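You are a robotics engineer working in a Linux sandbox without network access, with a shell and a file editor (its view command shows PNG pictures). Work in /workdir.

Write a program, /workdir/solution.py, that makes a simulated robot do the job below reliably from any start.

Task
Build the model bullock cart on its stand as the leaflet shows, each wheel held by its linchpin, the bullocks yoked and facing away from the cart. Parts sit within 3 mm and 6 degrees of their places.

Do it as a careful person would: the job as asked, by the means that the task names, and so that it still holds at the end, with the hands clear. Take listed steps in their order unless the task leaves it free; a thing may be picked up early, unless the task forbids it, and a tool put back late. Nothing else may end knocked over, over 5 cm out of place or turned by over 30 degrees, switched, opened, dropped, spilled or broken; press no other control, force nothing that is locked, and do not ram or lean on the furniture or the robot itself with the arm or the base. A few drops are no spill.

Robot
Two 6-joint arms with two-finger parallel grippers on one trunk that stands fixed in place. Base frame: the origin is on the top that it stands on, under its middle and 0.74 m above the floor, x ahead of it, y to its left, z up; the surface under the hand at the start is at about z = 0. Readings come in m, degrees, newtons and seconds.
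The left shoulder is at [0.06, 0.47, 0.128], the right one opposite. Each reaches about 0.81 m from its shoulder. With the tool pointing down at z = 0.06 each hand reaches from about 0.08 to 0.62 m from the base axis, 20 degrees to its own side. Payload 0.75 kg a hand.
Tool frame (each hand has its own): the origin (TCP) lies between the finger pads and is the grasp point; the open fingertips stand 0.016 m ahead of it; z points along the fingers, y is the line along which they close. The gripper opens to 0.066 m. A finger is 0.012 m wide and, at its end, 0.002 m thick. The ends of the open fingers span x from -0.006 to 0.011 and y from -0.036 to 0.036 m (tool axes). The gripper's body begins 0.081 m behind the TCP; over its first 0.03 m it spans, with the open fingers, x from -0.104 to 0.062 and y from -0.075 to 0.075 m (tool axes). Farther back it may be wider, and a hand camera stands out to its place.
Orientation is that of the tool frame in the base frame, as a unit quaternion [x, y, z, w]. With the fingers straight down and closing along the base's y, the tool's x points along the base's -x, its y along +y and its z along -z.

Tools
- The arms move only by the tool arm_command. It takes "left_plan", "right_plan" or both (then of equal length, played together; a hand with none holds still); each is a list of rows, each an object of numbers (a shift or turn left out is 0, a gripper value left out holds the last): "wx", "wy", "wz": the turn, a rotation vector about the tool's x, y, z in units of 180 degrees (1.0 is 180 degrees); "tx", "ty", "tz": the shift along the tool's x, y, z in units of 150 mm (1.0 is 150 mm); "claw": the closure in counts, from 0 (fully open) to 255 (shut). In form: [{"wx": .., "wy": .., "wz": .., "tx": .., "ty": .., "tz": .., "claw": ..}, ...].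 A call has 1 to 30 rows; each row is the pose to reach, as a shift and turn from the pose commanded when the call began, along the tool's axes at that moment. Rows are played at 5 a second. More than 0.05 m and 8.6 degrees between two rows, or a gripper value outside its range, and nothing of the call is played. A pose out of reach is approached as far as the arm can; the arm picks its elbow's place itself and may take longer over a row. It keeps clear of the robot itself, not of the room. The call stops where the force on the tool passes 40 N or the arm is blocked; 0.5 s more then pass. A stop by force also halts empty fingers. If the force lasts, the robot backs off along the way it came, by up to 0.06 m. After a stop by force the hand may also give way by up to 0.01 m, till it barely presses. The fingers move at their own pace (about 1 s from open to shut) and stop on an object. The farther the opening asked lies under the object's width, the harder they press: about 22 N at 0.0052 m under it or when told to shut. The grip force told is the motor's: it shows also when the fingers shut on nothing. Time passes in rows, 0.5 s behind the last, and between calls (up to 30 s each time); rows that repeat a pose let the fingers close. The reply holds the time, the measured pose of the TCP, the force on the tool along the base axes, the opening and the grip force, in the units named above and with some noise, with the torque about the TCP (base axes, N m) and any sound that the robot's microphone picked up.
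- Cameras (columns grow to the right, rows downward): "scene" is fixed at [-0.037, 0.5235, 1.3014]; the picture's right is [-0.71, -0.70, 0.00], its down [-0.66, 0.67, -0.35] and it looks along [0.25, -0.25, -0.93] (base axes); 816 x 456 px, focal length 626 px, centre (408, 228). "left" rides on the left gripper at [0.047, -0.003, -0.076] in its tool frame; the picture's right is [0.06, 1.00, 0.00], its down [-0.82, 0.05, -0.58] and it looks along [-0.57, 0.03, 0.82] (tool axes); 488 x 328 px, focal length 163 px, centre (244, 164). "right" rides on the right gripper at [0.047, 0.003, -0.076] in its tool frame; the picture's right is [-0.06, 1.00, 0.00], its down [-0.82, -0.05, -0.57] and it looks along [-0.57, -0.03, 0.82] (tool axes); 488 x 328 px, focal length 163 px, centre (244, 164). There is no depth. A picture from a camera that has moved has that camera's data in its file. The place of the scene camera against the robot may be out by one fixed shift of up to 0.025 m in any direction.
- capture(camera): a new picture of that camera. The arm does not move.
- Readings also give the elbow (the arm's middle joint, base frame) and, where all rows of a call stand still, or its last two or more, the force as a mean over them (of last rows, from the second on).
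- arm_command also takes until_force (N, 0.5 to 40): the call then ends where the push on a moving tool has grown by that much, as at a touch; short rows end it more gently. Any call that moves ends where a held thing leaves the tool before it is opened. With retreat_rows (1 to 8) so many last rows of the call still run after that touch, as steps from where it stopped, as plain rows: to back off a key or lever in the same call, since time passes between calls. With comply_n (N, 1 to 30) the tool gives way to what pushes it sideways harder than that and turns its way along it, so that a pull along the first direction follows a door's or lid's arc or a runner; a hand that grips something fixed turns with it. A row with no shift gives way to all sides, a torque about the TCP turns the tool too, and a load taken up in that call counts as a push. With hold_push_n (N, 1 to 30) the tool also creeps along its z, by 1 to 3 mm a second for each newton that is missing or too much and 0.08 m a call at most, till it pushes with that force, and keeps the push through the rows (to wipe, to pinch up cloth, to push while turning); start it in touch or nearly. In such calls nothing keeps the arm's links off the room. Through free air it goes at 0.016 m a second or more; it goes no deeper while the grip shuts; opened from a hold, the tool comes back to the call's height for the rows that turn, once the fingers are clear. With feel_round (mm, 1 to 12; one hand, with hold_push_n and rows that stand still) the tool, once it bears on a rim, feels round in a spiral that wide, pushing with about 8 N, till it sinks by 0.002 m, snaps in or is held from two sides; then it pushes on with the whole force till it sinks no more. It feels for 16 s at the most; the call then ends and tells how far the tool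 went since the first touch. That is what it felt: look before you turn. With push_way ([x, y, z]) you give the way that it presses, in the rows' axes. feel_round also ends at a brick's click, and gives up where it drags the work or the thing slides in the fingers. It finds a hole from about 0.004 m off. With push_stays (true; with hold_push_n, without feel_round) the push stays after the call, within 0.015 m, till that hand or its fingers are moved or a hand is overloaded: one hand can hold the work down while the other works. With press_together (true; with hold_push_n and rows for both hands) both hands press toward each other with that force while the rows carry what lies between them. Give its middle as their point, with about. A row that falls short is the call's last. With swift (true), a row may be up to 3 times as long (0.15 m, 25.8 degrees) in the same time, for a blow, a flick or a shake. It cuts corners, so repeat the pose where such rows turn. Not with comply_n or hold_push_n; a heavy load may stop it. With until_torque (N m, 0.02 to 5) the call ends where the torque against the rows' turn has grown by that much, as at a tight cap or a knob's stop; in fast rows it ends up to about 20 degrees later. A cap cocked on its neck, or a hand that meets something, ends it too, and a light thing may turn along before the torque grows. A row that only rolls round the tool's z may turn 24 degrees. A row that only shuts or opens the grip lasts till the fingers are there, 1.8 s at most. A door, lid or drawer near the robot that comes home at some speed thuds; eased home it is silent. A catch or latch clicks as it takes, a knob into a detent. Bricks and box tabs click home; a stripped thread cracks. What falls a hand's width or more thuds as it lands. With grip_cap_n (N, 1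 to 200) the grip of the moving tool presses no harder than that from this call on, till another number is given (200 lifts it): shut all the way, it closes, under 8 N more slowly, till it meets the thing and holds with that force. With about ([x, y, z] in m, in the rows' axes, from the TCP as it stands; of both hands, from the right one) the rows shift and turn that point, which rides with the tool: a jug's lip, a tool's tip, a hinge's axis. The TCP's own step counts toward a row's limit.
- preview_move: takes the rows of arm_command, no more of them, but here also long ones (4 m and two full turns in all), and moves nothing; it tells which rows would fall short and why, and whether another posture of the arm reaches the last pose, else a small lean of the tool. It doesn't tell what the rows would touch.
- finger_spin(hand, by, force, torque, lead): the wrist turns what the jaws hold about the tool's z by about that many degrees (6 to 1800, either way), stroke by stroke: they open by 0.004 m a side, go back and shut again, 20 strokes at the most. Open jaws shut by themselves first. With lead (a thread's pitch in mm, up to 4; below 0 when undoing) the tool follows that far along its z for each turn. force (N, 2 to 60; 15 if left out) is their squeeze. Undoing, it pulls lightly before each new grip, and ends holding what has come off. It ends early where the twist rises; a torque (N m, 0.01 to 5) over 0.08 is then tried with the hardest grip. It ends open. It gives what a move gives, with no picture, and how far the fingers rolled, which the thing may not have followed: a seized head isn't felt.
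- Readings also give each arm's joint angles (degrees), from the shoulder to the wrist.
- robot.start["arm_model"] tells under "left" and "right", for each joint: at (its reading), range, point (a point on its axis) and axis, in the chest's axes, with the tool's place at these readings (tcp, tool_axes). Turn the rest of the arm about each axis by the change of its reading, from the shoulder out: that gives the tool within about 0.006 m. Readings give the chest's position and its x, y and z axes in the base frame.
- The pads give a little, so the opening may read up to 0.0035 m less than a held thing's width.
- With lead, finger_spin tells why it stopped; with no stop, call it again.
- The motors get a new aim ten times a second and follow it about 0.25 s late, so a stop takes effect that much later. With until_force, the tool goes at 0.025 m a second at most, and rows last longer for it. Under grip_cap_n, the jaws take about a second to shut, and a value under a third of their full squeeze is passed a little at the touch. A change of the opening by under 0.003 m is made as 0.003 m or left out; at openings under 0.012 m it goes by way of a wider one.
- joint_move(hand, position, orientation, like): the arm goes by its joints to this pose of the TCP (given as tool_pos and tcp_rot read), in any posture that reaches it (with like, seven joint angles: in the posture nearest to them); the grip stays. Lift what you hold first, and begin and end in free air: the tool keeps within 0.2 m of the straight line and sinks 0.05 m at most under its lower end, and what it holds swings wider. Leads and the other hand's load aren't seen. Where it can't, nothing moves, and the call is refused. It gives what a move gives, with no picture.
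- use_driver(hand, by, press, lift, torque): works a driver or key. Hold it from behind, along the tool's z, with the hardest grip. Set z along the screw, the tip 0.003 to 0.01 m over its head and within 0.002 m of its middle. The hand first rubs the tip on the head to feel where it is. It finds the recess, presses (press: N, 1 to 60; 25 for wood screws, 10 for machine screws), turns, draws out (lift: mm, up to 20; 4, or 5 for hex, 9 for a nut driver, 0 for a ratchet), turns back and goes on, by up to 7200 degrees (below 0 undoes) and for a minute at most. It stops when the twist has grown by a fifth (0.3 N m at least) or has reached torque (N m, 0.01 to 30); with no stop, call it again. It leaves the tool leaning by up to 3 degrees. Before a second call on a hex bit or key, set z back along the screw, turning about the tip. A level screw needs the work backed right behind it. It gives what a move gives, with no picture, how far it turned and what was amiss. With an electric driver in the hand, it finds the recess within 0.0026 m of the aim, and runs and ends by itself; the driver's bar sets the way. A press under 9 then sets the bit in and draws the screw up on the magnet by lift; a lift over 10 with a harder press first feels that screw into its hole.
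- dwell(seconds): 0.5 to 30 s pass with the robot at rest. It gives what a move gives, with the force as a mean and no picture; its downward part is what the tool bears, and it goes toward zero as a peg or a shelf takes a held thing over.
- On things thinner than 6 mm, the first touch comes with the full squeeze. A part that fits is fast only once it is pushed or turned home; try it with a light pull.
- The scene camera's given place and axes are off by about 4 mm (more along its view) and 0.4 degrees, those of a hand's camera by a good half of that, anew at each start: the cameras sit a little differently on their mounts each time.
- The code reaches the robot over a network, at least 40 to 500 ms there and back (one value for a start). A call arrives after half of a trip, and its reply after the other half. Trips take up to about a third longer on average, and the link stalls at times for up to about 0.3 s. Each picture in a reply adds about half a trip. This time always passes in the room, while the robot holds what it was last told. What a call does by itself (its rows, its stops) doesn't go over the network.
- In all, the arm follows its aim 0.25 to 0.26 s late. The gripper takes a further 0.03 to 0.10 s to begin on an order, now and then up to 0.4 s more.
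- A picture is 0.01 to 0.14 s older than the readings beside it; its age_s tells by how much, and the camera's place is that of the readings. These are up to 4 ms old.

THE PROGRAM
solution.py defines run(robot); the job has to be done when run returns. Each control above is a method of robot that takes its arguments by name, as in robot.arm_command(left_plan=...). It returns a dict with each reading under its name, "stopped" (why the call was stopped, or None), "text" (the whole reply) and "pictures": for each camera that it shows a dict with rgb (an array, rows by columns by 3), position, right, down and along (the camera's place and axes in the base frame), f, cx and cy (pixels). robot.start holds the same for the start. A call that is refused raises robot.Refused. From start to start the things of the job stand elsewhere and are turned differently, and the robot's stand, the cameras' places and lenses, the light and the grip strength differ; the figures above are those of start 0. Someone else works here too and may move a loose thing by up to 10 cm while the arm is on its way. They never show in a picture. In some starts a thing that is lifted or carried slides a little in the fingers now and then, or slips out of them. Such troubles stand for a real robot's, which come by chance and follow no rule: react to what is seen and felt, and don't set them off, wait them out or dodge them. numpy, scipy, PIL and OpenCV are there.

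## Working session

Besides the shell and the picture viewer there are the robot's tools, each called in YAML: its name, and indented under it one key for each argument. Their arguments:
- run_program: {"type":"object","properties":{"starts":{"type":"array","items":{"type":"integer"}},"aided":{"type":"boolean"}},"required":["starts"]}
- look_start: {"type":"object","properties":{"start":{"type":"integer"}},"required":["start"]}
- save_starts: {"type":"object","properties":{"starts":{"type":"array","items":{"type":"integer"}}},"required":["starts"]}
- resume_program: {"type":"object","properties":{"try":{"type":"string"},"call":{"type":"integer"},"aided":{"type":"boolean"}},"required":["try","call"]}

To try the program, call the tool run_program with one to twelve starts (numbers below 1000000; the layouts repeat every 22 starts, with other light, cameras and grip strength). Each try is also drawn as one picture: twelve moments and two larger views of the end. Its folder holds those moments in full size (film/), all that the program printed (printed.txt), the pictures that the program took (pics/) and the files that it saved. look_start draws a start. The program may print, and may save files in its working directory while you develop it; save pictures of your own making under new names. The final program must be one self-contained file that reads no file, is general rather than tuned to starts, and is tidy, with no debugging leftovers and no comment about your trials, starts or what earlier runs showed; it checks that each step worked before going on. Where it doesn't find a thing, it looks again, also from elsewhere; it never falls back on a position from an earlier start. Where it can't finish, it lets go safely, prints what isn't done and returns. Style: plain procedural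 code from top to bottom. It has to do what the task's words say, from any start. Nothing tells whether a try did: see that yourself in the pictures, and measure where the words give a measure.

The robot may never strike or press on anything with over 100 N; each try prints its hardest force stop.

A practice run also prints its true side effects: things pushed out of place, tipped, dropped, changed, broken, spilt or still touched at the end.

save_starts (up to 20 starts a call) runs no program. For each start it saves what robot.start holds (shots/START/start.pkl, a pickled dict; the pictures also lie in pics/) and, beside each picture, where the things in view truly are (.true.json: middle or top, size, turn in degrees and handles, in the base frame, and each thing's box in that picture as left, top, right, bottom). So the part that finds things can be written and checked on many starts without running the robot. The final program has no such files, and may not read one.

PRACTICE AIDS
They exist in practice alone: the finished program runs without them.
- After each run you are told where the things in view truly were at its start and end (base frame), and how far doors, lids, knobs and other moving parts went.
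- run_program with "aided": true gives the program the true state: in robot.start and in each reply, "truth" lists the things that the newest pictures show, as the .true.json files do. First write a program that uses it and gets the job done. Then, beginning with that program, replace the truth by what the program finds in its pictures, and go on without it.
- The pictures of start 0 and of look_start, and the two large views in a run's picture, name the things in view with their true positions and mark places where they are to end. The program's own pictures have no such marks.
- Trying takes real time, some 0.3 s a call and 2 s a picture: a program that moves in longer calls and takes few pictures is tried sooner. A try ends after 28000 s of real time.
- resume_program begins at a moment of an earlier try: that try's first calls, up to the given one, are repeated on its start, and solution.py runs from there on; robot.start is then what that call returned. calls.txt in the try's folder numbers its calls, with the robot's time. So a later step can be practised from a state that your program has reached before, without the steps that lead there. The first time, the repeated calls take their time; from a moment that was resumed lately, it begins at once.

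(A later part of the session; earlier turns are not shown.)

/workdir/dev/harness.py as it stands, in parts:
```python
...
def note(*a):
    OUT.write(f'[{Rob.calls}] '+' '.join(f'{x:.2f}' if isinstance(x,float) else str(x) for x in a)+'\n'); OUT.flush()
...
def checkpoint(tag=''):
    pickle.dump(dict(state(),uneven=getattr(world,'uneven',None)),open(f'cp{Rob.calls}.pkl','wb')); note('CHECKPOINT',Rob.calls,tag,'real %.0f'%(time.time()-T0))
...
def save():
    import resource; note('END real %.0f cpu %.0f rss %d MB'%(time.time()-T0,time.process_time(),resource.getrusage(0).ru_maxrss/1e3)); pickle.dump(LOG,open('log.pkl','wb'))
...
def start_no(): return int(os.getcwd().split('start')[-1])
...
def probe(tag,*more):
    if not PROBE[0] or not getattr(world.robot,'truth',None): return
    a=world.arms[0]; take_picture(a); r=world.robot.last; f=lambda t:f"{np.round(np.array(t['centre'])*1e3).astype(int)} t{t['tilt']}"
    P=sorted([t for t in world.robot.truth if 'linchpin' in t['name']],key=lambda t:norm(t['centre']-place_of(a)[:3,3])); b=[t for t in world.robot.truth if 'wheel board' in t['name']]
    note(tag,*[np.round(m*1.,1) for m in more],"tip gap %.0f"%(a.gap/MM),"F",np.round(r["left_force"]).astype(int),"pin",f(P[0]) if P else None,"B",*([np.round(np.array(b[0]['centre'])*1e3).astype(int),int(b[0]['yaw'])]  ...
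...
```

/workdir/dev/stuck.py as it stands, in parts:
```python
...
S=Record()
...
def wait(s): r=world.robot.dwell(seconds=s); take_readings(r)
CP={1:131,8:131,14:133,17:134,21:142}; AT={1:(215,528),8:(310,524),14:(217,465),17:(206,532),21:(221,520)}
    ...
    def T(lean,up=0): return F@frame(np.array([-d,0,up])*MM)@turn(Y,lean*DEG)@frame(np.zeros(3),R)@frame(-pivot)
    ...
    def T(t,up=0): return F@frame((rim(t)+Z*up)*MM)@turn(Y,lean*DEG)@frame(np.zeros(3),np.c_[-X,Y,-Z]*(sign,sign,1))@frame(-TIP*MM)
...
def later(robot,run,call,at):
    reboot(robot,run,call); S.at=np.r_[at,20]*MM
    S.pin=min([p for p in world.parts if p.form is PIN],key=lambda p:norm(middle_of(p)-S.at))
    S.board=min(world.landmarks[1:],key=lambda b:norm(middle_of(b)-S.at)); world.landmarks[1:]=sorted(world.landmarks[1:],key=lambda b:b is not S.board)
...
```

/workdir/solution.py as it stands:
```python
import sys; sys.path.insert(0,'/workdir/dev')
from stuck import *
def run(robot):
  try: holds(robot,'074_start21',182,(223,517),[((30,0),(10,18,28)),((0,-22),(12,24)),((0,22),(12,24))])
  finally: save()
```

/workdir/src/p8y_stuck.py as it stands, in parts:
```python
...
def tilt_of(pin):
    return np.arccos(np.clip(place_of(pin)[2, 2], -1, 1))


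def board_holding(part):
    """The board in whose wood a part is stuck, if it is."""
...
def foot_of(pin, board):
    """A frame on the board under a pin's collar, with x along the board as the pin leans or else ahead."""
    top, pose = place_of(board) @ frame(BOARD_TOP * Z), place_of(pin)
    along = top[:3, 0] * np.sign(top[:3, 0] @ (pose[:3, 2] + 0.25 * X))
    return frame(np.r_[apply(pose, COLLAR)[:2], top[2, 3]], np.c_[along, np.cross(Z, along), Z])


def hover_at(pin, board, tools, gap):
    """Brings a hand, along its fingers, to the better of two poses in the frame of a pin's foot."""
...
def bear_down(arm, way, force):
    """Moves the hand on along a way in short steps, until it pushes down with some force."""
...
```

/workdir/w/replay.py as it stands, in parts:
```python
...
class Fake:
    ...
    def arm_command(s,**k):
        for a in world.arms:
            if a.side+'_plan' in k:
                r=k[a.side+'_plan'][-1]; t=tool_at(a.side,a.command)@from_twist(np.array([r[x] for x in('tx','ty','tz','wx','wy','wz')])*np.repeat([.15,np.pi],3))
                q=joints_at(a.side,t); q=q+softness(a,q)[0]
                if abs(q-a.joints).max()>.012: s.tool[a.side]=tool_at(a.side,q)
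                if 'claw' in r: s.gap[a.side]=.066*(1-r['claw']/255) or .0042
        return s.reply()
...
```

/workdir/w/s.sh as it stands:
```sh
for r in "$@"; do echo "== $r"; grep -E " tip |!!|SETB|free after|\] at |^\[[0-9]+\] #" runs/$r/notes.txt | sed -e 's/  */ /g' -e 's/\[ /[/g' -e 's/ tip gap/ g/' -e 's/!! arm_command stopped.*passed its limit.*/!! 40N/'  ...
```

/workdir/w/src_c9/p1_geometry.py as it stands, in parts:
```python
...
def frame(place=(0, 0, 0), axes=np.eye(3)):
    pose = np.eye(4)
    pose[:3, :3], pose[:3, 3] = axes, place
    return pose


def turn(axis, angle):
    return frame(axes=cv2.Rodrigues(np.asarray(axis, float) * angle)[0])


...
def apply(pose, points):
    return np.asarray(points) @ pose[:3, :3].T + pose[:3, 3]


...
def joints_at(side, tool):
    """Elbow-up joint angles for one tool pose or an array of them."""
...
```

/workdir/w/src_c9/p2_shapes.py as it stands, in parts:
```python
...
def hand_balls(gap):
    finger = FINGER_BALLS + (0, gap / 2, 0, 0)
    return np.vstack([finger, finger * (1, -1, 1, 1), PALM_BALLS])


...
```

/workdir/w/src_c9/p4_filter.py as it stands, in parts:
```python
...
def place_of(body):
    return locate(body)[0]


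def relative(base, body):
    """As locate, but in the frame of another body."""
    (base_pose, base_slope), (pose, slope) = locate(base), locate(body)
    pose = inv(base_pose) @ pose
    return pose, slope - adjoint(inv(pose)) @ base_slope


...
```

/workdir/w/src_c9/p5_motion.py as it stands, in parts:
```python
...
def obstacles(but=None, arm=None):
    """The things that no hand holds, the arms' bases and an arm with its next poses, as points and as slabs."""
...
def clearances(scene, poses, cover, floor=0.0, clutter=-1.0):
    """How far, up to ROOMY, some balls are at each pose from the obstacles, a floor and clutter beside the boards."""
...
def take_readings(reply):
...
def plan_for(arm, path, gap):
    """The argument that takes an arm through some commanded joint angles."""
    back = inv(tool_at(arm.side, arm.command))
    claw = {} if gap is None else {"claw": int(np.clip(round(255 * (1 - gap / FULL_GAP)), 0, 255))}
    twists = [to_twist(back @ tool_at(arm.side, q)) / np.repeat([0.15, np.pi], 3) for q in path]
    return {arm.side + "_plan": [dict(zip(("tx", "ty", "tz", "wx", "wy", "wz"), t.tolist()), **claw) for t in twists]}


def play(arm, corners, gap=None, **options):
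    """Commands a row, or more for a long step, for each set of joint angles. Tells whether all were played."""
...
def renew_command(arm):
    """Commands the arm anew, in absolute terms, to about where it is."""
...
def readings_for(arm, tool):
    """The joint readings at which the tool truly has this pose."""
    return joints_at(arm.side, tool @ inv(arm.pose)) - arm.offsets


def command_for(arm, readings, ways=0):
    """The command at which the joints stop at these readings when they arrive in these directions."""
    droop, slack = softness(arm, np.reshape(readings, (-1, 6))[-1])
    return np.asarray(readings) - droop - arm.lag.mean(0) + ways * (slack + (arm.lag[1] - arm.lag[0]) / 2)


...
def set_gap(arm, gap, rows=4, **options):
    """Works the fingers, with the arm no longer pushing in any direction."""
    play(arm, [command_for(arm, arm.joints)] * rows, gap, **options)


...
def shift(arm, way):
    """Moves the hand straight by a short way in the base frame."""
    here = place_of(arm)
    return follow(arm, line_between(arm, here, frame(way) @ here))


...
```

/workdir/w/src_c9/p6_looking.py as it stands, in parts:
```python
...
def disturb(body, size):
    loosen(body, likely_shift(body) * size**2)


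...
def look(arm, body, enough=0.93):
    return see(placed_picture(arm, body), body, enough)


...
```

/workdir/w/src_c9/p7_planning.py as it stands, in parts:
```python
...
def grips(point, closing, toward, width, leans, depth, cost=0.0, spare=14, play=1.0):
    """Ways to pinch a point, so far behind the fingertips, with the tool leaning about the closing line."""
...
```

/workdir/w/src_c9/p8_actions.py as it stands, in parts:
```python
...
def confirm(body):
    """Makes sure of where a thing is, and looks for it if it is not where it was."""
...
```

```bash
cd /workdir; cat runs/056_start8/solution.py; cat w/last.py; head -12 runs/056_start8/notes.txt | cut -c1-140; W=100 sh w/s.sh 065_start17 | tail -24; ls runs/056_start8/pics | head -30 | tr '\n' ' '
```

```text
import sys; sys.path.insert(0,'/workdir/dev')
from stuck import *
def run(robot):
  try: later(robot,'055_start8',175,(310,524)); hold(12,12,5); checkpoint('held')
  finally: save()
# last.py run idx,idx,... [scale] : raw pictures (negative idx from the end)
import sys; sys.path.insert(0,'/workdir/dev')
from lib import *
from PIL import Image
L=load(sys.argv[1]); s=float(sys.argv[3]) if len(sys.argv)>3 else 2
ims=[]
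for i in sys.argv[2].split(','):
    im=L[int(i)]['rgb']
    if len(sys.argv)>4:
        x0,y0,x1,y1=map(int,sys.argv[4].split(',')); im=im[y0:y1,x0:x1]
    ims.append(cv2.resize(np.ascontiguousarray(im),None,fx=s,fy=s,interpolation=cv2.INTER_CUBIC))
Image.fromarray(np.hstack(ims)).save('/workdir/w/a.png'); print(len(L))
[178] settle 0 1.27 [ 0.03 -0.19 -0.19  0.12  0.34  0.37] [-1.  1.  1.  1. -1.  0.]
[179]  pic0 l left linchpin n37 s0.97 m0.86 e2.2 x0 
[181] settle 0 1.68 [ 0.06  0.1   0.31 -0.1  -0.43  0.14] [-0.  1.  1.  0. -1. -1.]
[182] settle 1 1.09 [-0.04  0.17 -0.06 -0.21 -0.04  0.08] [-0.  1.  1.  1. -1. -1.]
[183] settle 2 0.88 [-0.04  0.06 -0.01 -0.11 -0.16 -0.13] [-0.  1.  1.  1. -1. -1.]
[184] settle 3 1.27 [-0.08 -0.38  0.26  0.04 -0.03 -0.24] [-0.  1.  1.  1. -1. -1.]
[184] # hover 1 [0.49 0.49] [ 0.37  1.23 -0.63  0.15 -0.08 -0.15]
[193] hold tip gap 25 F [-3 -2 21] pin [309 525  24] t21 B [336 447] -88
[195] hold tip gap 25 F [-3 -1 21] pin [309 525  26] t20 B [336 447] -88
[197] hold tip gap 25 F [-3 -2 20] pin [310 525  28] t18 B [336 447] -88
[199] hold tip gap 25 F [-3 -2 20] pin [312 525  28] t18 B [337 447] -88
[201] hold tip gap 25 F [-3 -1 20] pin [313 525  28] t17 B [337 447] -88
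[151] down g 27 F [0 -1 22] pin [206 532 20] t0 B [309 443] -94
[152] !! 40N
[154] fingers g 13 F [3 1 0] pin [209 532 20] t16 B [311 443] -94
[156] fingers g 28 F [8 1 -1] pin [210 532 21] t16 B [311 443] -94
[158] hold 1.00 [-111.7 80.9 2.1] 14.20 g 28 F [8 1 -1] pin [210 532 21] t16 B [311 443] -94
[164] down g 26 F [1 -1 18] pin [210 532 23] t15 B [311 443] -94
[167] hold 1.00 [-110.9 81.5 6. ] 13.60 g 26 F [0 -2 18] pin [211 531 26] t14 B [311 443] -94
[168] down g 26 F [0 -2 18] pin [211 531 27] t14 B [311 443] -94
[171] hold 1.00 [-108.9 81.1 8.6] 10.80 g 26 F [0 -3 18] pin [212 530 29] t11 B [311 443] -94
[172] down g 26 F [0 -3 18] pin [212 531 29] t11 B [311 443] -94
[175] hold 1.00 [-107.1 81.1 9.6] 8.60 g 26 F [-1 -1 18] pin [213 531 29] t8 B [311 443] -94
[176] down g 26 F [-1 -1 18] pin [213 531 29] t8 B [311 443] -94
[178] fingers g 10 F [-6 -2 21] pin [211 531 28] t11 B [309 443] -93
[180] fingers g 26 F [0 -2 16] pin [211 531 28] t11 B [309 443] -93
[182] hold 1.00 [-106.7 81.9 10. ] 11.30 g 26 F [0 -2 16] pin [212 531 29] t11 B [309 443] -93
[184] down g 26 F [0 0 20] pin [212 531 29] t9 B [309 443] -93
[187] hold 0.00 [-106.3 81.9 10. ] 11.30 g 26 F [-2 -2 21] pin [178 490 20] t90 B [309 443] -93
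[188] down g 26 F [-2 -2 21] pin [178 490 20] t90 B [309 443] -93
[191] hold 0.00 [-106.4 81.9 10. ] 11.30 g 26 F [-2 -2 21] pin [178 490 20] t90 B [309 443] -94
[192] down g 26 F [-2 -2 21] pin [178 490 20] t90 B [309 443] -94
[195] hold 0.00 [-106.4 82. 10. ] 11.30 g 26 F [-4 -2 20] pin [178 490 20] t90 B [309 443] -94
[197] off g 28 F [0 0 -7] pin [178 490 20] t90 B [309 443] -94
[202] found [177.3 488.3 19.2] 90.00 g 28 F [0 0 5] pin [178 490 20] t90 B [309 443] -94
[204] free after 1 [177.41 488.25 19.62] 91.24
208_left.json 208_left.png 212_left.json 212_left.png 228_left.json 228_left.png 230_left.json 230_left.png 232_left.json 232_left.png 235_left.json 235_left.png 237_left.json 237_left.png 239_left.json 239_left.png 241_left.json 241_left.png 244_left.json 244_left.png 246_left.json 246_left.png 248_left.json 248_left.png 250_left.json 250_left.png 253_left.json 253_left.png 
```

```bash
cd /workdir; python3 w/last.py 056_start8 1,3,8 4 200,90,300,200
```

```text
13
```

View /workdir/w/a.png

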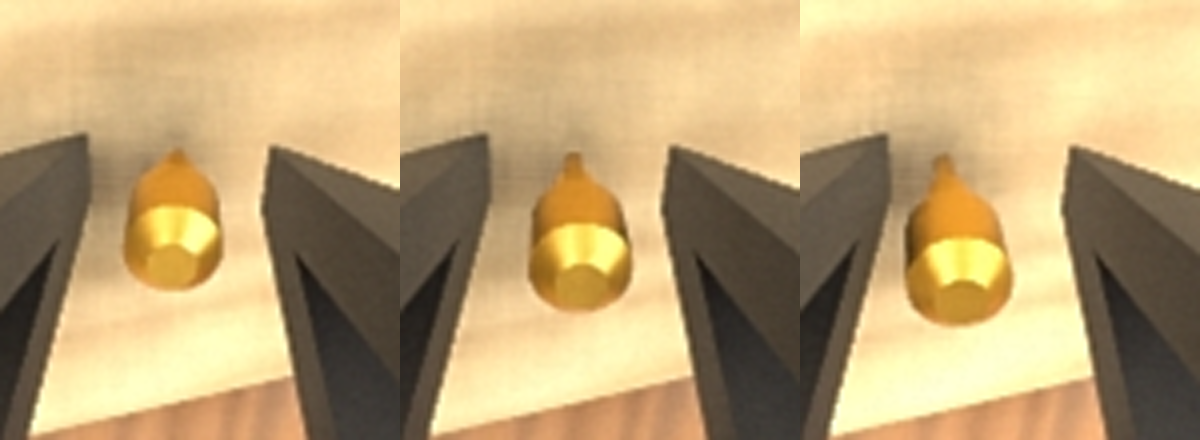

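```bash
cd /workdir; cat >> dev/stuck.py <<'EOF'
def crown(t): t=np.atleast_1d(t)*DEG; return np.c_[24*np.sin(t)-4*np.cos(t),0*t,24*np.cos(t)+6.75*np.sin(t)]
def arc(robot,run,call,at,gap=5,over=3,rows=(6,6),ends=(60,88)):
    later(robot,run,call,at); pin=S.pin; board=board_holding(pin); t0=tilt_of(pin)/DEG
    p0=crown(t0)[0]+(1,0,3)
    arm=hover_at(pin,board,np.array([g.tool for g in grips(p0,Y,-Z,0,[0],0)]),gap*MM); probe('at'); F=foot_of(pin,board); here=place_of(arm); checkpoint('at')
    tip=apply(inv(F)@here,TIP*MM)/MM
    for n,t1 in zip(rows,ends):
        P=crown(np.linspace(t0,t1,n))+(1,0,-over)-tip*(1,0,1)
        line=np.array([readings_for(arm,frame(F[:3,:3]@p*MM)@here) for p in P])
        ok=play(arm,list(command_for(arm,line,np.sign(line[-1]-line[0])))); t0=t1
        probe('arc',t1,apply(inv(F)@place_of(arm),TIP*MM)/MM)
        if not ok: break
    for f in (22,30):
        bear_down(arm,-6*MM*Z,f); wait(3); probe('hold',apply(inv(F)@place_of(arm),TIP*MM)/MM)
    shift(arm,35*MM*Z); probe('off'); wait(10); probe('later'); checkpoint('end')
EOF
cat > solution.py <<'EOF'
import sys; sys.path.insert(0,'/workdir/dev')
from stuck import *
def run(robot):
  try: arc(robot,'074_start21',182,(223,517))
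  finally: save()
EOF
```

```text
(no output)
```

resume_program:
  try: "074_start21"
  call: 182
  aided: true

```text
start 21: the program ran to its end; ended at 428 s after 33 calls; force stops 1, the hardest at 40 N; side effects: none; picture: runs/076_start21/film.png
truly, at the start (base frame, m): cart stand middle [0.306, 0.183, 0.04], turned -90.0 degrees; cart wheel middle [0.405, 0.525, 0.044], turned 0.0 degrees; brass linchpin middle [0.221, 0.52, 0.02], turned 51.0 degrees; cart side rail middle [0.377, -0.121, 0.026], turned -92.0 degrees; cart wheel middle [0.405, 0.45, 0.044], turned 0.0 degrees; brass linchpin middle [0.193, 0.476, 0.006], turned -12.0 degrees; cart side rail middle [0.374, -0.176, 0.026], turned -92.0 degrees; white toy bullock middle [0.394, 0.37, 0.047], turned -90.0 degrees; black toy bullock middle [0.378, -0.062, 0.047], turned -92.0 degrees; cart bed middle [0.316, 0.006, 0.035], turned -92.0 degrees; cart yoke middle [0.227, -0.12, 0.027], turned -92.0 degrees; green peg doll middle [0.251, 0.627, 0.021], turned -111.0 degrees; cart body board middle [0.309, -0.074, 0.011], turned -92.0 degrees; green cloth middle [0.388, -0.278, 0.024], its own corners [[0.388, -0.267, 0.001], [0.304, -0.326, 0.002], [0.439, -0.246, 0.033], [0.515, -0.295, 0.001]], 17% lying open; cart leaflet middle [0.605, 0.209, 0.133], turned -90.0 degrees; yellow plug middle [0.259, -0.392, 0.02], turned -90.0 degrees
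truly, at the end (base frame, m): cart stand middle [0.308, 0.18, 0.04], turned -91.0 degrees; cart wheel middle [0.374, 0.223, 0.057], turned 179.0 degrees; brass linchpin middle [0.219, 0.514, 0.02], turned 56.0 degrees; cart side rail middle [0.377, -0.121, 0.026], turned -92.0 degrees; cart wheel middle [0.372, 0.135, 0.057], turned 179.0 degrees; brass linchpin middle [0.193, 0.476, 0.006], turned -12.0 degrees; cart side rail middle [0.374, -0.176, 0.026], turned -92.0 degrees; white toy bullock middle [0.395, 0.368, 0.047], turned -88.0 degrees; black toy bullock middle [0.378, -0.062, 0.047], turned -92.0 degrees; cart bed middle [0.316, 0.006, 0.035], turned -92.0 degrees; cart yoke middle [0.227, -0.12, 0.027], turned -92.0 degrees; green peg doll middle [0.251, 0.627, 0.021], turned -111.0 degrees; cart wheel board middle [0.345, 0.447, 0.007], turned -89.0 degrees; yellow plug middle [0.259, -0.434, 0.02], turned -90.0 degrees; yellow plug middle [0.259, -0.392, 0.02], turned -90.0 degrees; green plug middle [0.259, -0.476, 0.02], turned -90.0 degrees
```

```bash
cd /workdir; sh w/s.sh 076_start21
```

```text
== 076_start21
[189] # hover 0 [0.03 0.29] [-0.2 0.08 -0.34 0.08 -0.05 0.03]
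[190] at g 6 F [1 1 4] pin [224 517 20] t23 B [347 448 7] -90
[191] !! 40N
[193] arc 60.00 [16.3 2.2 24.7] g 6 F [4 1 2] pin [224 518 20] t29 B [347 449 7] -90
[200] down g 6 F [1 0 5] pin [222 517 20] t29 B [346 448 7] -90
[202] hold [18.5 2.8 20.4] g 6 F [0 1 4] pin [221 515 20] t28 B [346 447 7] -89
[209] down g 6 F [1 -1 5] pin [219 514 20] t29 B [345 447 7] -89
[211] hold [17.4 2.3 14.2] g 6 F [0 -1 4] pin [219 514 20] t30 B [345 447 7] -89
[213] off g 6 F [1 -1 -7] pin [219 514 20] t29 B [345 447 7] -89
[215] later g 6 F [2 0 -3] pin [219 514 20] t27 B [345 447 7] -89
```

```bash
cd /workdir; cat >> dev/stuck.py <<'EOF'
def idle(robot,run,call,at,n=12,secs=60):
    later(robot,run,call,at)
    for k in range(n):
        for _ in range(secs//30): wait(30)
        probe('idle',(k+1)*secs)
    checkpoint('end')
EOF
cat > solution.py <<'EOF'
import sys; sys.path.insert(0,'/workdir/dev')
from stuck import *
def run(robot):
  try: idle(robot,'074_start21',182,(223,517),12,90)
  finally: save()
EOF
```

```text
(no output)
```

resume_program:
  try: "074_start21"
  call: 182
  aided: true

```text
start 21: the program ran to its end; ended at 1483 s after 48 calls; force stops 0; side effects: none; picture: runs/077_start21/film.png
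truly, at the start (base frame, m): cart stand middle [0.306, 0.183, 0.04], turned -90.0 degrees; cart wheel middle [0.405, 0.525, 0.044], turned 0.0 degrees; brass linchpin middle [0.221, 0.52, 0.02], turned 51.0 degrees; cart side rail middle [0.377, -0.121, 0.026], turned -92.0 degrees; cart wheel middle [0.405, 0.45, 0.044], turned 0.0 degrees; brass linchpin middle [0.193, 0.476, 0.006], turned -12.0 degrees; cart side rail middle [0.374, -0.176, 0.026], turned -92.0 degrees; white toy bullock middle [0.394, 0.37, 0.047], turned -90.0 degrees; black toy bullock middle [0.378, -0.062, 0.047], turned -92.0 degrees; cart bed middle [0.316, 0.006, 0.035], turned -92.0 degrees; cart yoke middle [0.227, -0.12, 0.027], turned -92.0 degrees; green peg doll middle [0.251, 0.627, 0.021], turned -111.0 degrees; cart body board middle [0.309, -0.074, 0.011], turned -92.0 degrees; green cloth middle [0.388, -0.278, 0.024], its own corners [[0.388, -0.267, 0.001], [0.304, -0.326, 0.002], [0.439, -0.246, 0.033], [0.515, -0.295, 0.001]], 17% lying open; cart leaflet middle [0.605, 0.209, 0.133], turned -90.0 degrees; yellow plug middle [0.259, -0.392, 0.02], turned -90.0 degrees
truly, at the end (base frame, m): cart stand middle [0.308, 0.18, 0.04], turned -91.0 degrees; cart wheel middle [0.374, 0.223, 0.057], turned 179.0 degrees; brass linchpin middle [0.224, 0.518, 0.02], turned 54.0 degrees; cart side rail middle [0.377, -0.121, 0.026], turned -92.0 degrees; cart wheel middle [0.372, 0.135, 0.057], turned 179.0 degrees; brass linchpin middle [0.193, 0.476, 0.006], turned -12.0 degrees; cart side rail middle [0.374, -0.176, 0.026], turned -92.0 degrees; white toy bullock middle [0.397, 0.368, 0.047], turned -90.0 degrees; black toy bullock middle [0.378, -0.062, 0.047], turned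 -92.0 degrees; cart bed middle [0.316, 0.006, 0.035], turned -92.0 degrees; cart yoke middle [0.227, -0.12, 0.027], turned -92.0 degrees; green peg doll middle [0.251, 0.627, 0.021], turned -111.0 degrees; cart wheel board middle [0.347, 0.448, 0.007], turned -90.0 degrees; yellow plug middle [0.259, -0.434, 0.02], turned -90.0 degrees; yellow plug middle [0.259, -0.392, 0.02], turned -90.0 degrees; green plug middle [0.259, -0.476, 0.02], turned -90.0 degrees
```

```bash
cd /workdir; sh w/s.sh 077_start21
```

```text
== 077_start21
[186] idle 90.00 g 22 F [0 1 -1] pin [224 517 20] t23 B [347 448 7] -90
[190] idle 180.00 g 22 F [0 0 -1] pin [224 518 20] t23 B [347 448 7] -90
[194] idle 270.00 g 22 F [0 1 0] pin [224 518 20] t23 B [347 448 7] -90
[198] idle 360.00 g 22 F [0 0 0] pin [224 518 20] t23 B [347 448 7] -90
[202] idle 450.00 g 22 F [0 0 0] pin [224 518 20] t23 B [347 448 7] -90
[206] idle 540.00 g 22 F [0 0 0] pin [224 518 20] t23 B [347 448 7] -90
[210] idle 630.00 g 22 F [0 0 0] pin [224 518 20] t23 B [347 448 7] -90
[214] idle 720.00 g 22 F [0 -1 -1] pin [224 518 20] t23 B [347 448 7] -90
[218] idle 810.00 g 22 F [0 0 0] pin [224 518 20] t23 B [347 448 7] -90
[222] idle 900.00 g 22 F [0 1 1] pin [224 518 20] t23 B [347 448 7] -90
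[226] idle 990.00 g 22 F [0 0 -1] pin [224 518 20] t23 B [347 448 7] -90
[230] idle 1080.00 g 22 F [0 -1 0] pin [224 518 20] t23 B [347 448 7] -90
```

```bash
cd /workdir; cat >> dev/stuck.py <<'EOF'
def clamp(robot,across=True,force=20,steps=(11,8,5,0)):
    n=start_no(); later(robot,f'042_start{n}',CP[n],AT[n]); pin=S.pin; confirm(pin); board=board_holding(pin)
    G=grips((0,0,2.5),Y if across else X,-Z,0,[0],0)
    arm=hover_at(pin,board,np.array([g.tool for g in G]),16*MM); F=foot_of(pin,board)
    bear_down(arm,-12*MM*Z,force); checkpoint('down')
    for gap in steps:
        for k in range(2):
            ok=play(arm,[arm.command]*8,gap*MM); probe('gap',gap,apply(inv(F)@place_of(arm),TIP*MM)/MM)
            if not ok: bear_down(arm,-12*MM*Z,force)
    for k in range(3): wait(4); probe('hold')
    for k in range(2): set_gap(arm,.021)
    shift(arm,35*MM*Z); probe('off'); checkpoint('end')
EOF
cat > solution.py <<'EOF'
import sys; sys.path.insert(0,'/workdir/dev')
from stuck import *
def run(robot):
  try: clamp(robot)
  finally: save()
EOF
```

```text
(no output)
```

resume_program:
  try: "042_start21"
  call: 142
  aided: true

```text
start 21: the program ran to its end; ended at 361 s after 54 calls; force stops 3, the hardest at 40 N; side effects: none; picture: runs/078_start21/film.png
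truly, at the start (base frame, m): cart stand middle [0.306, 0.183, 0.04], turned -90.0 degrees; cart wheel middle [0.405, 0.525, 0.044], turned 0.0 degrees; brass linchpin middle [0.221, 0.52, 0.02], turned 51.0 degrees; cart side rail middle [0.377, -0.121, 0.026], turned -92.0 degrees; cart wheel middle [0.405, 0.45, 0.044], turned 0.0 degrees; brass linchpin middle [0.193, 0.476, 0.006], turned -12.0 degrees; cart side rail middle [0.374, -0.176, 0.026], turned -92.0 degrees; white toy bullock middle [0.394, 0.37, 0.047], turned -90.0 degrees; black toy bullock middle [0.378, -0.062, 0.047], turned -92.0 degrees; cart bed middle [0.316, 0.006, 0.035], turned -92.0 degrees; cart yoke middle [0.227, -0.12, 0.027], turned -92.0 degrees; green peg doll middle [0.251, 0.627, 0.021], turned -111.0 degrees; cart body board middle [0.309, -0.074, 0.011], turned -92.0 degrees; green cloth middle [0.388, -0.278, 0.024], its own corners [[0.388, -0.267, 0.001], [0.304, -0.326, 0.002], [0.439, -0.246, 0.033], [0.515, -0.295, 0.001]], 17% lying open; cart leaflet middle [0.605, 0.209, 0.133], turned -90.0 degrees; yellow plug middle [0.259, -0.392, 0.02], turned -90.0 degrees
truly, at the end (base frame, m): cart stand middle [0.308, 0.18, 0.04], turned -91.0 degrees; cart wheel middle [0.374, 0.223, 0.057], turned 179.0 degrees; brass linchpin middle [0.212, 0.52, 0.02], turned 50.0 degrees; cart side rail middle [0.377, -0.121, 0.026], turned -92.0 degrees; cart wheel middle [0.372, 0.135, 0.057], turned 179.0 degrees; brass linchpin middle [0.187, 0.477, 0.006], turned -12.0 degrees; cart side rail middle [0.374, -0.176, 0.026], turned -92.0 degrees; white toy bullock middle [0.384, 0.368, 0.047], turned -91.0 degrees; black toy bullock middle [0.378, -0.062, 0.047], turned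 -92.0 degrees; cart bed middle [0.316, 0.006, 0.035], turned -92.0 degrees; cart yoke middle [0.227, -0.12, 0.027], turned -92.0 degrees; green peg doll middle [0.251, 0.627, 0.021], turned -111.0 degrees; cart wheel board middle [0.336, 0.448, 0.007], turned -91.0 degrees; yellow plug middle [0.259, -0.434, 0.02], turned -90.0 degrees; yellow plug middle [0.259, -0.392, 0.02], turned -90.0 degrees; white plug middle [0.259, 0.704, 0.02], turned -90.0 degrees
```

```bash
cd /workdir; sh w/s.sh 078_start21
```

```text
== 078_start21
[152] # hover 0 [0.71 0.94] [-0.08 -0.35 -0.79 0.06 -0.04 -0.03]
[158] down g 16 F [-5 -2 27] pin [221 520 20] t0 B [345 450 7] -90
[159] !! 40N
[161] gap 11.00 [-0.3 0.2 1. ] g 12 F [-1 -1 -2] pin [221 520 20] t0 B [345 450 7] -90
[166] down g 15 F [-7 -3 25] pin [220 521 20] t0 B [344 451 7] -90
[168] gap 11.00 [0.9 -0.2 0.8] g 12 F [-8 -3 25] pin [220 520 20] t0 B [344 451 7] -90
[170] gap 8.00 [4.2 0.5 0.9] g 10 F [-5 -5 33] pin [221 521 21] t2 B [345 450 7] -90
[171] !! 40N
[173] gap 8.00 [4.3 0.9 1. ] g 10 F [-2 3 2] pin [220 521 21] t2 B [343 450 7] -90
[176] !! 40N
[177] !! joint_move stopped (left hand): the held thing left the tool; the commanded pose is now the measured one t: 327.6 st
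[178] down g 7 F [-2 0 0] pin [216 521 20] t3 B [338 448 7] -91
[180] gap 5.00 [8.1 1.5 1.2] g 4 F [1 1 0] pin [214 521 20] t1 B [337 449 7] -91
[182] gap 5.00 [8. 1.4 1.2] g 4 F [1 1 -1] pin [214 522 20] t1 B [337 449 7] -91
[184] gap 0.00 [8. 1.3 1.2] g 0 F [4 0 -1] pin [213 521 20] t1 B [336 449 7] -91
[186] gap 0.00 [7.8 1.3 1.1] g 0 F [2 0 -1] pin [213 521 20] t1 B [336 449 7] -91
[188] hold g 0 F [3 0 -1] pin [213 521 20] t1 B [336 449 7] -91
[190] hold g 0 F [2 1 -1] pin [213 521 20] t1 B [336 449 7] -91
[192] hold g 0 F [2 0 -1] pin [213 521 20] t1 B [336 449 7] -91
[196] off g 21 F [2 2 -8] pin [212 520 20] t0 B [336 448 7] -91
```

```bash
cd /workdir; cat >> dev/stuck.py <<'EOF'
def longhold(robot,run,call,at,n=16,spot=(25,0),force=15):
    later(robot,run,call,at); pin=S.pin; board=board_holding(pin)
    arm=hover_at(pin,board,np.array([g.tool for g in grips((*spot,3),Y,-Z,0,[0],0)]),1*MM)
    bear_down(arm,-16*MM*Z,force)
    for k in range(n):
        wait(30); wait(15); disturb(pin,2); seen=look(arm,pin); probe('hold',bool(seen),relative(board,pin)[0][:3,3]/MM)
        if not seen: break
    checkpoint('held'); shift(arm,35*MM*Z); probe('off'); checkpoint('end')
EOF
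grep CHECK runs/075_start21/notes.txt
cat > solution.py <<'EOF'
import sys; sys.path.insert(0,'/workdir/dev')
from stuck import *
def run(robot):
  try: longhold(robot,'075_start21',273,(219,518))
  finally: save()
EOF
tail -1 runs/075_start21/calls.txt
```

```text
[273] CHECKPOINT 273 end real 190
273 629.2 s capture
```

resume_program:
  try: "075_start21"
  call: 273
  aided: true

```text
start 21: the program ran to its end; ended at 1411 s after 78 calls; force stops 0; side effects: none; picture: runs/079_start21/film.png
truly, at the start (base frame, m): cart stand middle [0.306, 0.183, 0.04], turned -90.0 degrees; cart wheel middle [0.405, 0.525, 0.044], turned 0.0 degrees; brass linchpin middle [0.221, 0.52, 0.02], turned 51.0 degrees; cart side rail middle [0.377, -0.121, 0.026], turned -92.0 degrees; cart wheel middle [0.405, 0.45, 0.044], turned 0.0 degrees; brass linchpin middle [0.193, 0.476, 0.006], turned -12.0 degrees; cart side rail middle [0.374, -0.176, 0.026], turned -92.0 degrees; white toy bullock middle [0.394, 0.37, 0.047], turned -90.0 degrees; black toy bullock middle [0.378, -0.062, 0.047], turned -92.0 degrees; cart bed middle [0.316, 0.006, 0.035], turned -92.0 degrees; cart yoke middle [0.227, -0.12, 0.027], turned -92.0 degrees; green peg doll middle [0.251, 0.627, 0.021], turned -111.0 degrees; cart body board middle [0.309, -0.074, 0.011], turned -92.0 degrees; green cloth middle [0.388, -0.278, 0.024], its own corners [[0.388, -0.267, 0.001], [0.304, -0.326, 0.002], [0.439, -0.246, 0.033], [0.515, -0.295, 0.001]], 17% lying open; cart leaflet middle [0.605, 0.209, 0.133], turned -90.0 degrees; yellow plug middle [0.259, -0.392, 0.02], turned -90.0 degrees
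truly, at the end (base frame, m): cart stand middle [0.308, 0.18, 0.04], turned -91.0 degrees; cart wheel middle [0.374, 0.223, 0.057], turned 179.0 degrees; brass linchpin middle [0.214, 0.518, 0.02], turned 34.0 degrees; cart side rail middle [0.377, -0.121, 0.026], turned -92.0 degrees; cart wheel middle [0.372, 0.135, 0.057], turned 179.0 degrees; brass linchpin middle [0.193, 0.476, 0.006], turned -12.0 degrees; cart side rail middle [0.374, -0.176, 0.026], turned -92.0 degrees; white toy bullock middle [0.397, 0.368, 0.047], turned -90.0 degrees; black toy bullock middle [0.378, -0.062, 0.047], turned -92.0 degrees; cart bed middle [0.316, 0.006, 0.035], turned -92.0 degrees; cart yoke middle [0.227, -0.12, 0.027], turned -92.0 degrees; green peg doll middle [0.251, 0.627, 0.021], turned -111.0 degrees; cart wheel board middle [0.348, 0.448, 0.007], turned -90.0 degrees; yellow plug middle [0.259, -0.434, 0.02], turned -90.0 degrees; yellow plug middle [0.259, -0.392, 0.02], turned -90.0 degrees; green plug middle [0.259, -0.476, 0.02], turned -90.0 degrees
```

```bash
cd /workdir; sh w/s.sh 079_start21
```

```text
== 079_start21
[280] # hover 0 [0.54 0.86] [0.29 0.57 -0.46 0. -0.11 -0.59]
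[285] down g 0 F [-4 1 19] pin [218 517 20] t26 B [347 448 7] -90
[289] hold 1.00 [-138.2 70. 3.5] g 0 F [-5 0 19] pin [217 517 20] t28 B [347 448 7] -90
[293] hold 1.00 [-139.6 70.1 3.2] g 0 F [-4 0 18] pin [216 517 20] t28 B [347 448 7] -90
[297] hold 1.00 [-140.7 69.8 3.1] g 0 F [-3 0 18] pin [215 517 20] t28 B [347 448 7] -90
[301] hold 1.00 [-140.6 70.3 3.1] g 0 F [0 0 17] pin [215 517 20] t26 B [347 448 7] -90
[305] hold 1.00 [-140.5 69.7 3. ] g 0 F [-3 0 16] pin [214 517 20] t26 B [347 448 7] -90
[309] hold 1.00 [-140.4 70.3 3.1] g 0 F [-2 -1 15] pin [215 517 20] t26 B [347 448 7] -90
[313] hold 1.00 [-140.2 70.2 3. ] g 0 F [-3 0 16] pin [215 517 20] t26 B [347 448 7] -90
[317] hold 1.00 [-140.3 69.8 2.7] g 0 F [-1 0 16] pin [215 517 20] t26 B [348 448 7] -90
[321] hold 1.00 [-140.4 70.1 2.7] g 0 F [-2 -1 16] pin [215 517 20] t26 B [348 448 7] -90
[325] hold 1.00 [-140.3 70.3 2.7] g 0 F [-3 -1 18] pin [215 517 20] t26 B [348 448 7] -90
[329] hold 1.00 [-140.2 70.1 2.4] g 0 F [-2 0 16] pin [215 517 20] t26 B [348 448 7] -90
[333] hold 1.00 [-140.3 70.4 2.6] g 0 F [-2 0 16] pin [215 517 20] t26 B [348 448 7] -90
[337] hold 1.00 [-140.1 70.2 2.2] g 0 F [-2 0 17] pin [215 517 20] t26 B [348 448 7] -90
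[341] hold 1.00 [-140.2 70.4 2.3] g 0 F [-3 -1 16] pin [215 517 20] t26 B [348 448 7] -90
[345] hold 1.00 [-140.1 70.5 2.8] g 0 F [-2 0 16] pin [215 517 20] t26 B [348 448 7] -90
[349] hold 1.00 [-140.2 70.1 2.8] g 0 F [-3 0 16] pin [215 517 20] t26 B [348 448 7] -90
[351] off g 0 F [-1 1 -5] pin [214 518 20] t30 B [348 448 7] -90
```

```bash
cd /workdir; cat >> dev/stuck.py <<'EOF'
def drag(robot,run,call,at,gap=4,force=16,steps=8,step=2.5,rows=10):
    later(robot,run,call,at); pin=S.pin
    if run.startswith('042'): confirm(pin)
    board=board_holding(pin); t0=tilt_of(pin)/DEG
    p0=crown(t0)[0]+(1,0,3)
    arm=hover_at(pin,board,np.array([g.tool for g in grips(p0,Y,-Z,0,[0],0)]),gap*MM); probe('at'); F=foot_of(pin,board); checkpoint('at')
    for k in range(steps):
        w=place_of(arm)[:3,:3].T@F[:3,0]*step*MM/.15*(k>0)
        r=world.robot.arm_command(left_plan=[dict(tx=w[0]*j/rows,ty=w[1]*j/rows,tz=w[2]*j/rows) for j in range(1,rows+1)],hold_push_n=force,push_stays=True); take_readings(r)
        probe('drag',apply(inv(F)@place_of(arm),TIP*MM)/MM)
        if apply(inv(F)@place_of(arm),TIP*MM)[2]<5*MM: break
    renew_command(arm); shift(arm,35*MM*Z); probe('off'); wait(10); probe('later'); checkpoint('end')
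EOF
cat > solution.py <<'EOF'
import sys; sys.path.insert(0,'/workdir/dev')
from stuck import *
def run(robot):
  try: drag(robot,'074_start21',182,(223,517))
  finally: save()
EOF
```

```text
(no output)
```

resume_program:
  try: "074_start21"
  call: 182
  aided: true

```text
start 21: the program ran to its end; ended at 415 s after 20 calls; force stops 1, the hardest at 40 N; side effects: none; picture: runs/080_start21/film.png
truly, at the start (base frame, m): cart stand middle [0.306, 0.183, 0.04], turned -90.0 degrees; cart wheel middle [0.405, 0.525, 0.044], turned 0.0 degrees; brass linchpin middle [0.221, 0.52, 0.02], turned 51.0 degrees; cart side rail middle [0.377, -0.121, 0.026], turned -92.0 degrees; cart wheel middle [0.405, 0.45, 0.044], turned 0.0 degrees; brass linchpin middle [0.193, 0.476, 0.006], turned -12.0 degrees; cart side rail middle [0.374, -0.176, 0.026], turned -92.0 degrees; white toy bullock middle [0.394, 0.37, 0.047], turned -90.0 degrees; black toy bullock middle [0.378, -0.062, 0.047], turned -92.0 degrees; cart bed middle [0.316, 0.006, 0.035], turned -92.0 degrees; cart yoke middle [0.227, -0.12, 0.027], turned -92.0 degrees; green peg doll middle [0.251, 0.627, 0.021], turned -111.0 degrees; cart body board middle [0.309, -0.074, 0.011], turned -92.0 degrees; green cloth middle [0.388, -0.278, 0.024], its own corners [[0.388, -0.267, 0.001], [0.304, -0.326, 0.002], [0.439, -0.246, 0.033], [0.515, -0.295, 0.001]], 17% lying open; cart leaflet middle [0.605, 0.209, 0.133], turned -90.0 degrees; yellow plug middle [0.259, -0.392, 0.02], turned -90.0 degrees
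truly, at the end (base frame, m): cart stand middle [0.308, 0.18, 0.04], turned -91.0 degrees; cart wheel middle [0.374, 0.223, 0.057], turned 179.0 degrees; brass linchpin middle [0.217, 0.504, 0.02], turned 56.0 degrees; cart side rail middle [0.377, -0.121, 0.026], turned -92.0 degrees; cart wheel middle [0.372, 0.135, 0.057], turned 179.0 degrees; brass linchpin middle [0.193, 0.476, 0.006], turned -12.0 degrees; cart side rail middle [0.374, -0.176, 0.026], turned -92.0 degrees; white toy bullock middle [0.403, 0.363, 0.047], turned -87.0 degrees; black toy bullock middle [0.378, -0.062, 0.047], turned -92.0 degrees; cart bed middle [0.316, 0.006, 0.035], turned -92.0 degrees; cart yoke middle [0.227, -0.12, 0.027], turned -92.0 degrees; green peg doll middle [0.251, 0.627, 0.021], turned -111.0 degrees; cart wheel board middle [0.35, 0.44, 0.007], turned -87.0 degrees; yellow plug middle [0.259, -0.434, 0.02], turned -90.0 degrees; yellow plug middle [0.259, -0.392, 0.02], turned -90.0 degrees; white plug middle [0.259, 0.704, 0.02], turned -90.0 degrees
```

```bash
cd /workdir; sh w/s.sh 080_start21
```

```text
== 080_start21
[190] # hover 0 [0.03 0.29] [-0.25 0.09 0.03 -0.23 0.18 -0.12]
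[191] at g 3 F [-1 0 4] pin [224 518 20] t23 B [347 448 7] -90
[192] !! 40N
[193] drag [8.2 0.9 24.7] g 3 F [0 1 -1] pin [224 518 20] t27 B [348 448 7] -90
[195] drag [12.1 3.8 7.1] g 3 F [1 0 6] pin [218 504 20] t32 B [350 440 7] -87
[197] drag [14.5 4.3 0.9] g 3 F [-10 -1 24] pin [217 504 20] t27 B [350 440 7] -87
[200] off g 3 F [0 1 -8] pin [217 504 20] t27 B [350 440 7] -87
[202] later g 3 F [2 0 -4] pin [217 504 20] t26 B [350 440 7] -87
```

```bash
cd /workdir; cat >> dev/stuck.py <<'EOF'
def twist3(robot,run,call,at,rounds=3,tight=11,top=52,deep=9,wide=20,stop=55):
  later(robot,run,call,at); pin=S.pin
  for rnd in range(rounds):
    confirm(pin); board=board_holding(pin); t=tilt_of(pin)
    if not board or t>stop*DEG: break
    lean=min(t+14*DEG,(top-12)*DEG); sweep=min(27*DEG,top*DEG-lean)
    head=np.array([15.8*np.sin(t),0,15.8*np.cos(t)+2.75*np.sin(t)])
    start=frame(head*MM)@turn(Y,lean)@frame(-deep*MM*Z)
    arm=hover_at(pin,board,start@np.array([g.tool for g in grips((0,0,0),X,-Z,0,[0],0)]),wide*MM); probe('at',lean/DEG)
    P=foot_of(pin,board)@frame(2.75*MM*X); here=place_of(arm)
    T=[P@turn(Y,a)@inv(P)@here for a in np.linspace(0,sweep,5)]
    note('# clear',clearances(obstacles(pin),T[-1],hand_balls(tight*MM)[30:]).min()/MM)
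    line=np.array([readings_for(arm,t) for t in T])
    C=list(command_for(arm,line,np.sign(line[-1]-line[0])))
    out=[command_for(arm,readings_for(arm,frame(3*MM*Z)@T[-1]@frame(-k*MM*Z))) for k in (0,8,20,30)]
    plan=plan_for(arm,C[:1]+C+C[-1:]*2+out,tight*MM)
    for row in plan['left_plan'][-4:]: row['claw']=int(255*(1-22/66))
    r=world.robot.arm_command(**plan); take_readings(r); arm.command=out[-1]
    if r['stopped']:
        world.robot.arm_command(left_plan=[dict(tz=-.05*k,claw=170) for k in (1,2,3,4)]); take_readings(world.robot.last); renew_command(arm)
    probe('turned'); wait(8); probe('waited')
    disturb(board,2); disturb(pin,3)
  checkpoint('end')
EOF
cat > solution.py <<'EOF'
import sys; sys.path.insert(0,'/workdir/dev')
from stuck import *
def run(robot):
  try: twist3(robot,'074_start21',182,(223,517))
  finally: save()
EOF
```

```text
(no output)
```

resume_program:
  try: "074_start21"
  call: 182
  aided: true

```text
start 21: the program crashed; ended at 428 s after 25 calls; force stops 1, the hardest at 40 N; side effects: cart board left is still touched; cart pin is still touched; picture: runs/081_start21/film.png
truly, at the start (base frame, m): cart stand middle [0.306, 0.183, 0.04], turned -90.0 degrees; cart wheel middle [0.405, 0.525, 0.044], turned 0.0 degrees; brass linchpin middle [0.221, 0.52, 0.02], turned 51.0 degrees; cart side rail middle [0.377, -0.121, 0.026], turned -92.0 degrees; cart wheel middle [0.405, 0.45, 0.044], turned 0.0 degrees; brass linchpin middle [0.193, 0.476, 0.006], turned -12.0 degrees; cart side rail middle [0.374, -0.176, 0.026], turned -92.0 degrees; white toy bullock middle [0.394, 0.37, 0.047], turned -90.0 degrees; black toy bullock middle [0.378, -0.062, 0.047], turned -92.0 degrees; cart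 bed middle [0.316, 0.006, 0.035], turned -92.0 degrees; cart yoke middle [0.227, -0.12, 0.027], turned -92.0 degrees; green peg doll middle [0.251, 0.627, 0.021], turned -111.0 degrees; cart body board middle [0.309, -0.074, 0.011], turned -92.0 degrees; green cloth middle [0.388, -0.278, 0.024], its own corners [[0.388, -0.267, 0.001], [0.304, -0.326, 0.002], [0.439, -0.246, 0.033], [0.515, -0.295, 0.001]], 17% lying open; cart leaflet middle [0.605, 0.209, 0.133], turned -90.0 degrees; yellow plug middle [0.259, -0.392, 0.02], turned -90.0 degrees
truly, at the end (base frame, m): cart stand middle [0.308, 0.18, 0.04], turned -91.0 degrees; cart wheel middle [0.374, 0.223, 0.057], turned 179.0 degrees; brass linchpin middle [0.222, 0.505, 0.02], turned 56.0 degrees; cart side rail middle [0.377, -0.121, 0.026], turned -92.0 degrees; cart wheel middle [0.372, 0.135, 0.057], turned 179.0 degrees; brass linchpin middle [0.193, 0.476, 0.006], turned -12.0 degrees; cart side rail middle [0.374, -0.176, 0.026], turned -92.0 degrees; white toy bullock middle [0.405, 0.364, 0.047], turned -88.0 degrees; black toy bullock middle [0.378, -0.062, 0.047], turned -92.0 degrees; cart bed middle [0.316, 0.006, 0.035], turned -92.0 degrees; cart yoke middle [0.227, -0.12, 0.027], turned -92.0 degrees; green peg doll middle [0.251, 0.627, 0.021], turned -111.0 degrees; cart wheel board middle [0.352, 0.441, 0.007], turned -87.0 degrees; yellow plug middle [0.259, -0.434, 0.02], turned -90.0 degrees; yellow plug middle [0.259, -0.392, 0.02], turned -90.0 degrees; green plug middle [0.259, -0.476, 0.02], turned -90.0 degrees
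Traceback (most recent call last):
  File "solution.py", line 4, in run
    try: twist3(robot,'074_start21',182,(223,517))
         ~~~~~~^^^^^^^^^^^^^^^^^^^^^^^^^^^^^^^^^^^
  File "/workdir/dev/stuck.py", line 363, in twist3
    arm=hover_at(pin,board,start@np.array([g.tool for g in grips((0,0,0),X,-Z,0,[0],0)]),wide*MM); probe('at',lean/DEG)
  File "/workdir/src/p8y_stuck.py", line 51, in hover_at
    settle(arm, line_between(arm, tool(20), tool(0)), FINGERTIPS, 0.8, 0.7 * MM, 4)
    ~~~~~~^^^^^^^^^^^^^^^^^^^^^^^^^^^^^^^^^^^^^^^^^^^^^^^^^^^^^^^^^^^^^^^^^^^^^^^^^
  File "/workdir/src/p5_motion.py", line 308, in settle
    raise Setback("the %s arm was stopped near its goal" % arm.side)
lib.Setback: the left arm was stopped near its goal
```

```bash
cd /workdir; sh w/s.sh 081_start21
```

```text
== 081_start21
[192] # hover 0 [0.89 0.89] [-0.26 0.24 -0.67 0.04 0.3 0.12]
[193] at 37.50 g 21 F [6 -2 11] pin [224 517 20] t24 B [347 448 7] -90
[193] # clear -7.49
[195] turned g 22 F [-2 0 -4] pin [222 502 20] t14 B [353 439 7] -87
[197] waited g 22 F [-1 0 -1] pin [222 502 20] t24 B [353 439 7] -87
[206] !! 40N
```

```bash
cd /workdir; export OMP_NUM_THREADS=1; cat > w/t.py <<'EOF'
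import sys; sys.path.insert(0,'/workdir/dev')
from harness import *
for x in (221,241,261):
  for lean in (0,-10,-20,-30,-40,-45):
    out=[]
    for g in grips((0,0,0),X,-Z,0,[0],0):
        T=frame(np.array([x,520,22])*MM)@turn(Y,lean*DEG)@g.tool
        q=joints_at('left',T); kn=KNUCKLES@T[:2,:3].T+T[:2,3]-SHOULDER['left'][:2]
        out.append(f"{np.round(q/DEG).astype(int)} r{norm(kn,axis=1).min()/MM:.0f}")
    print(x,lean,*out)
print(LIMITS['left']/DEG)
EOF
python3 w/t.py; sed -n 1,117p src/p2_shapes.py | grep -n -A14 "BOARD\b\|def hand_balls" | head -70
```

```text
221 0 [ 16 -24  63   0  51 106] r135 [ 18 -23  62   0  51 -72] r136
221 -10 [ 21 -32  69  -5  44 114] r126 [ 23 -31  68  -6  44 -63] r127
221 -20 [ 28 -40  75 -15  38 128] r118 [ 32 -39  74 -17  38 -47] r119
221 -30 [ 41 -47  81 -33  37 154] r112 [ 45 -45  80 -36  38 -19] r112
221 -40 [  64  -48   86  -53   46 -169] r107 [ 67 -45  86 -55  46  16] r108
221 -45 [  79  -44   89  -59   54 -150] r106 [ 81 -40  88 -61  53  34] r106
241 0 [ 14 -19  59   0  50 104] r154 [ 17 -19  59   0  50 -73] r155
241 -10 [ 18 -27  66  -5  42 111] r145 [ 21 -26  65  -5  42 -66] r145
241 -20 [ 23 -34  72 -14  34 124] r137 [ 27 -33  72 -16  34 -52] r137
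241 -30 [ 32 -40  79 -33  29 148] r130 [ 36 -39  78 -36  30 -26] r131
241 -40 [  47  -42   85  -60   33 -174] r125 [ 52 -40  84 -62  35  11] r126
241 -45 [  58  -40   88  -71   39 -155] r124 [ 62 -37  87 -72  41  30] r124
261 0 [ 13 -15  56   0  49 103] r173 [ 15 -15  56   0  49 -75] r174
261 -10 [ 16 -22  63  -4  40 109] r164 [ 18 -22  62  -5  40 -68] r164
261 -20 [ 20 -29  69 -13  31 120] r155 [ 23 -28  69 -15  31 -56] r156
261 -30 [ 26 -34  76 -33  24 144] r149 [ 30 -33  76 -36  25 -30] r149
261 -40 [  37  -36   83  -69   24 -173] r144 [ 41 -34  82 -70  26  12] r144
261 -45 [  44  -34   86  -86   29 -151] r142 [ 48 -32  85 -85  32  32] r143
[[ -75.  -95.  -58. -165.   14. -170.]
 [ 150.   64.   84.  165.  121.  170.]]
26:BOARD = shape(("pine", box(-140, 140, -130, 130, 0, 14)))
27-LEAFLET = shape(("white", apply(turn(Y, 35.8 * DEG), box(-2, 0, -240, 240, 0, 326))))
28-WHEEL = shape(
29-    ("red", lathe([(10.4, -10), (10.4, 10)]), lathe([(5.3, -10), (5.3, 10)])),
30-    ("tyre", lathe([(40, -4), (40, 4)], corners=48), lathe([(33, -4), (33, 4)], corners=48)),
31-    ("", lathe([(32, -1.5), (32, 1.5)])))
32-PIN = shape(
33-    ("brass", lathe([(0.5, 0), (1.15, 2.2), (1.15, 12.7)])),
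34-    ("brass", lathe([(2.75, 12.7), (2.75, 19.9)])),
35-    ("brass", lathe([(2.9, 19.9), (6, 23), (6, 34.1), (3.1, 37.1)])))
36-DOLL = shape(
37-    ("green", lathe([(5.8, 0), (7, 1.4), (7, 22.5), (6.5, 25), (3.8, 28.3)])),
38-    ("skin", egg((0, 0, 32.6), (5.7, 5.9, 5.9), 90)),
39-    ("green", egg((0, 0, 37.5), (3.6, 6.7, 6.7), 90)))
40-YOKE = shape(
--
106:def hand_balls(gap):
107-    finger = FINGER_BALLS + (0, gap / 2, 0, 0)
108-    return np.vstack([finger, finger * (1, -1, 1, 1), PALM_BALLS])
109-
110-
111-def skin(form):
112-    """Balls that cover a shape, closer together on its small solids and along its sharp edges."""
113-    sharp = form.kind == CREASE
114-    lines = [np.linspace(a, b, int(norm(a - b) / (2 * MM)), endpoint=False)
115-             for a, b in zip(form.starts[sharp], form.ends[sharp])]
116-    faces = [balls([solid.rings / MM], np.clip(solid.radius / MM / 12, 2.5, 7), 0) for solid in form.solids]
117-    return np.vstack(faces + [np.c_[line, np.zeros(len(line))] for line in lines])
```

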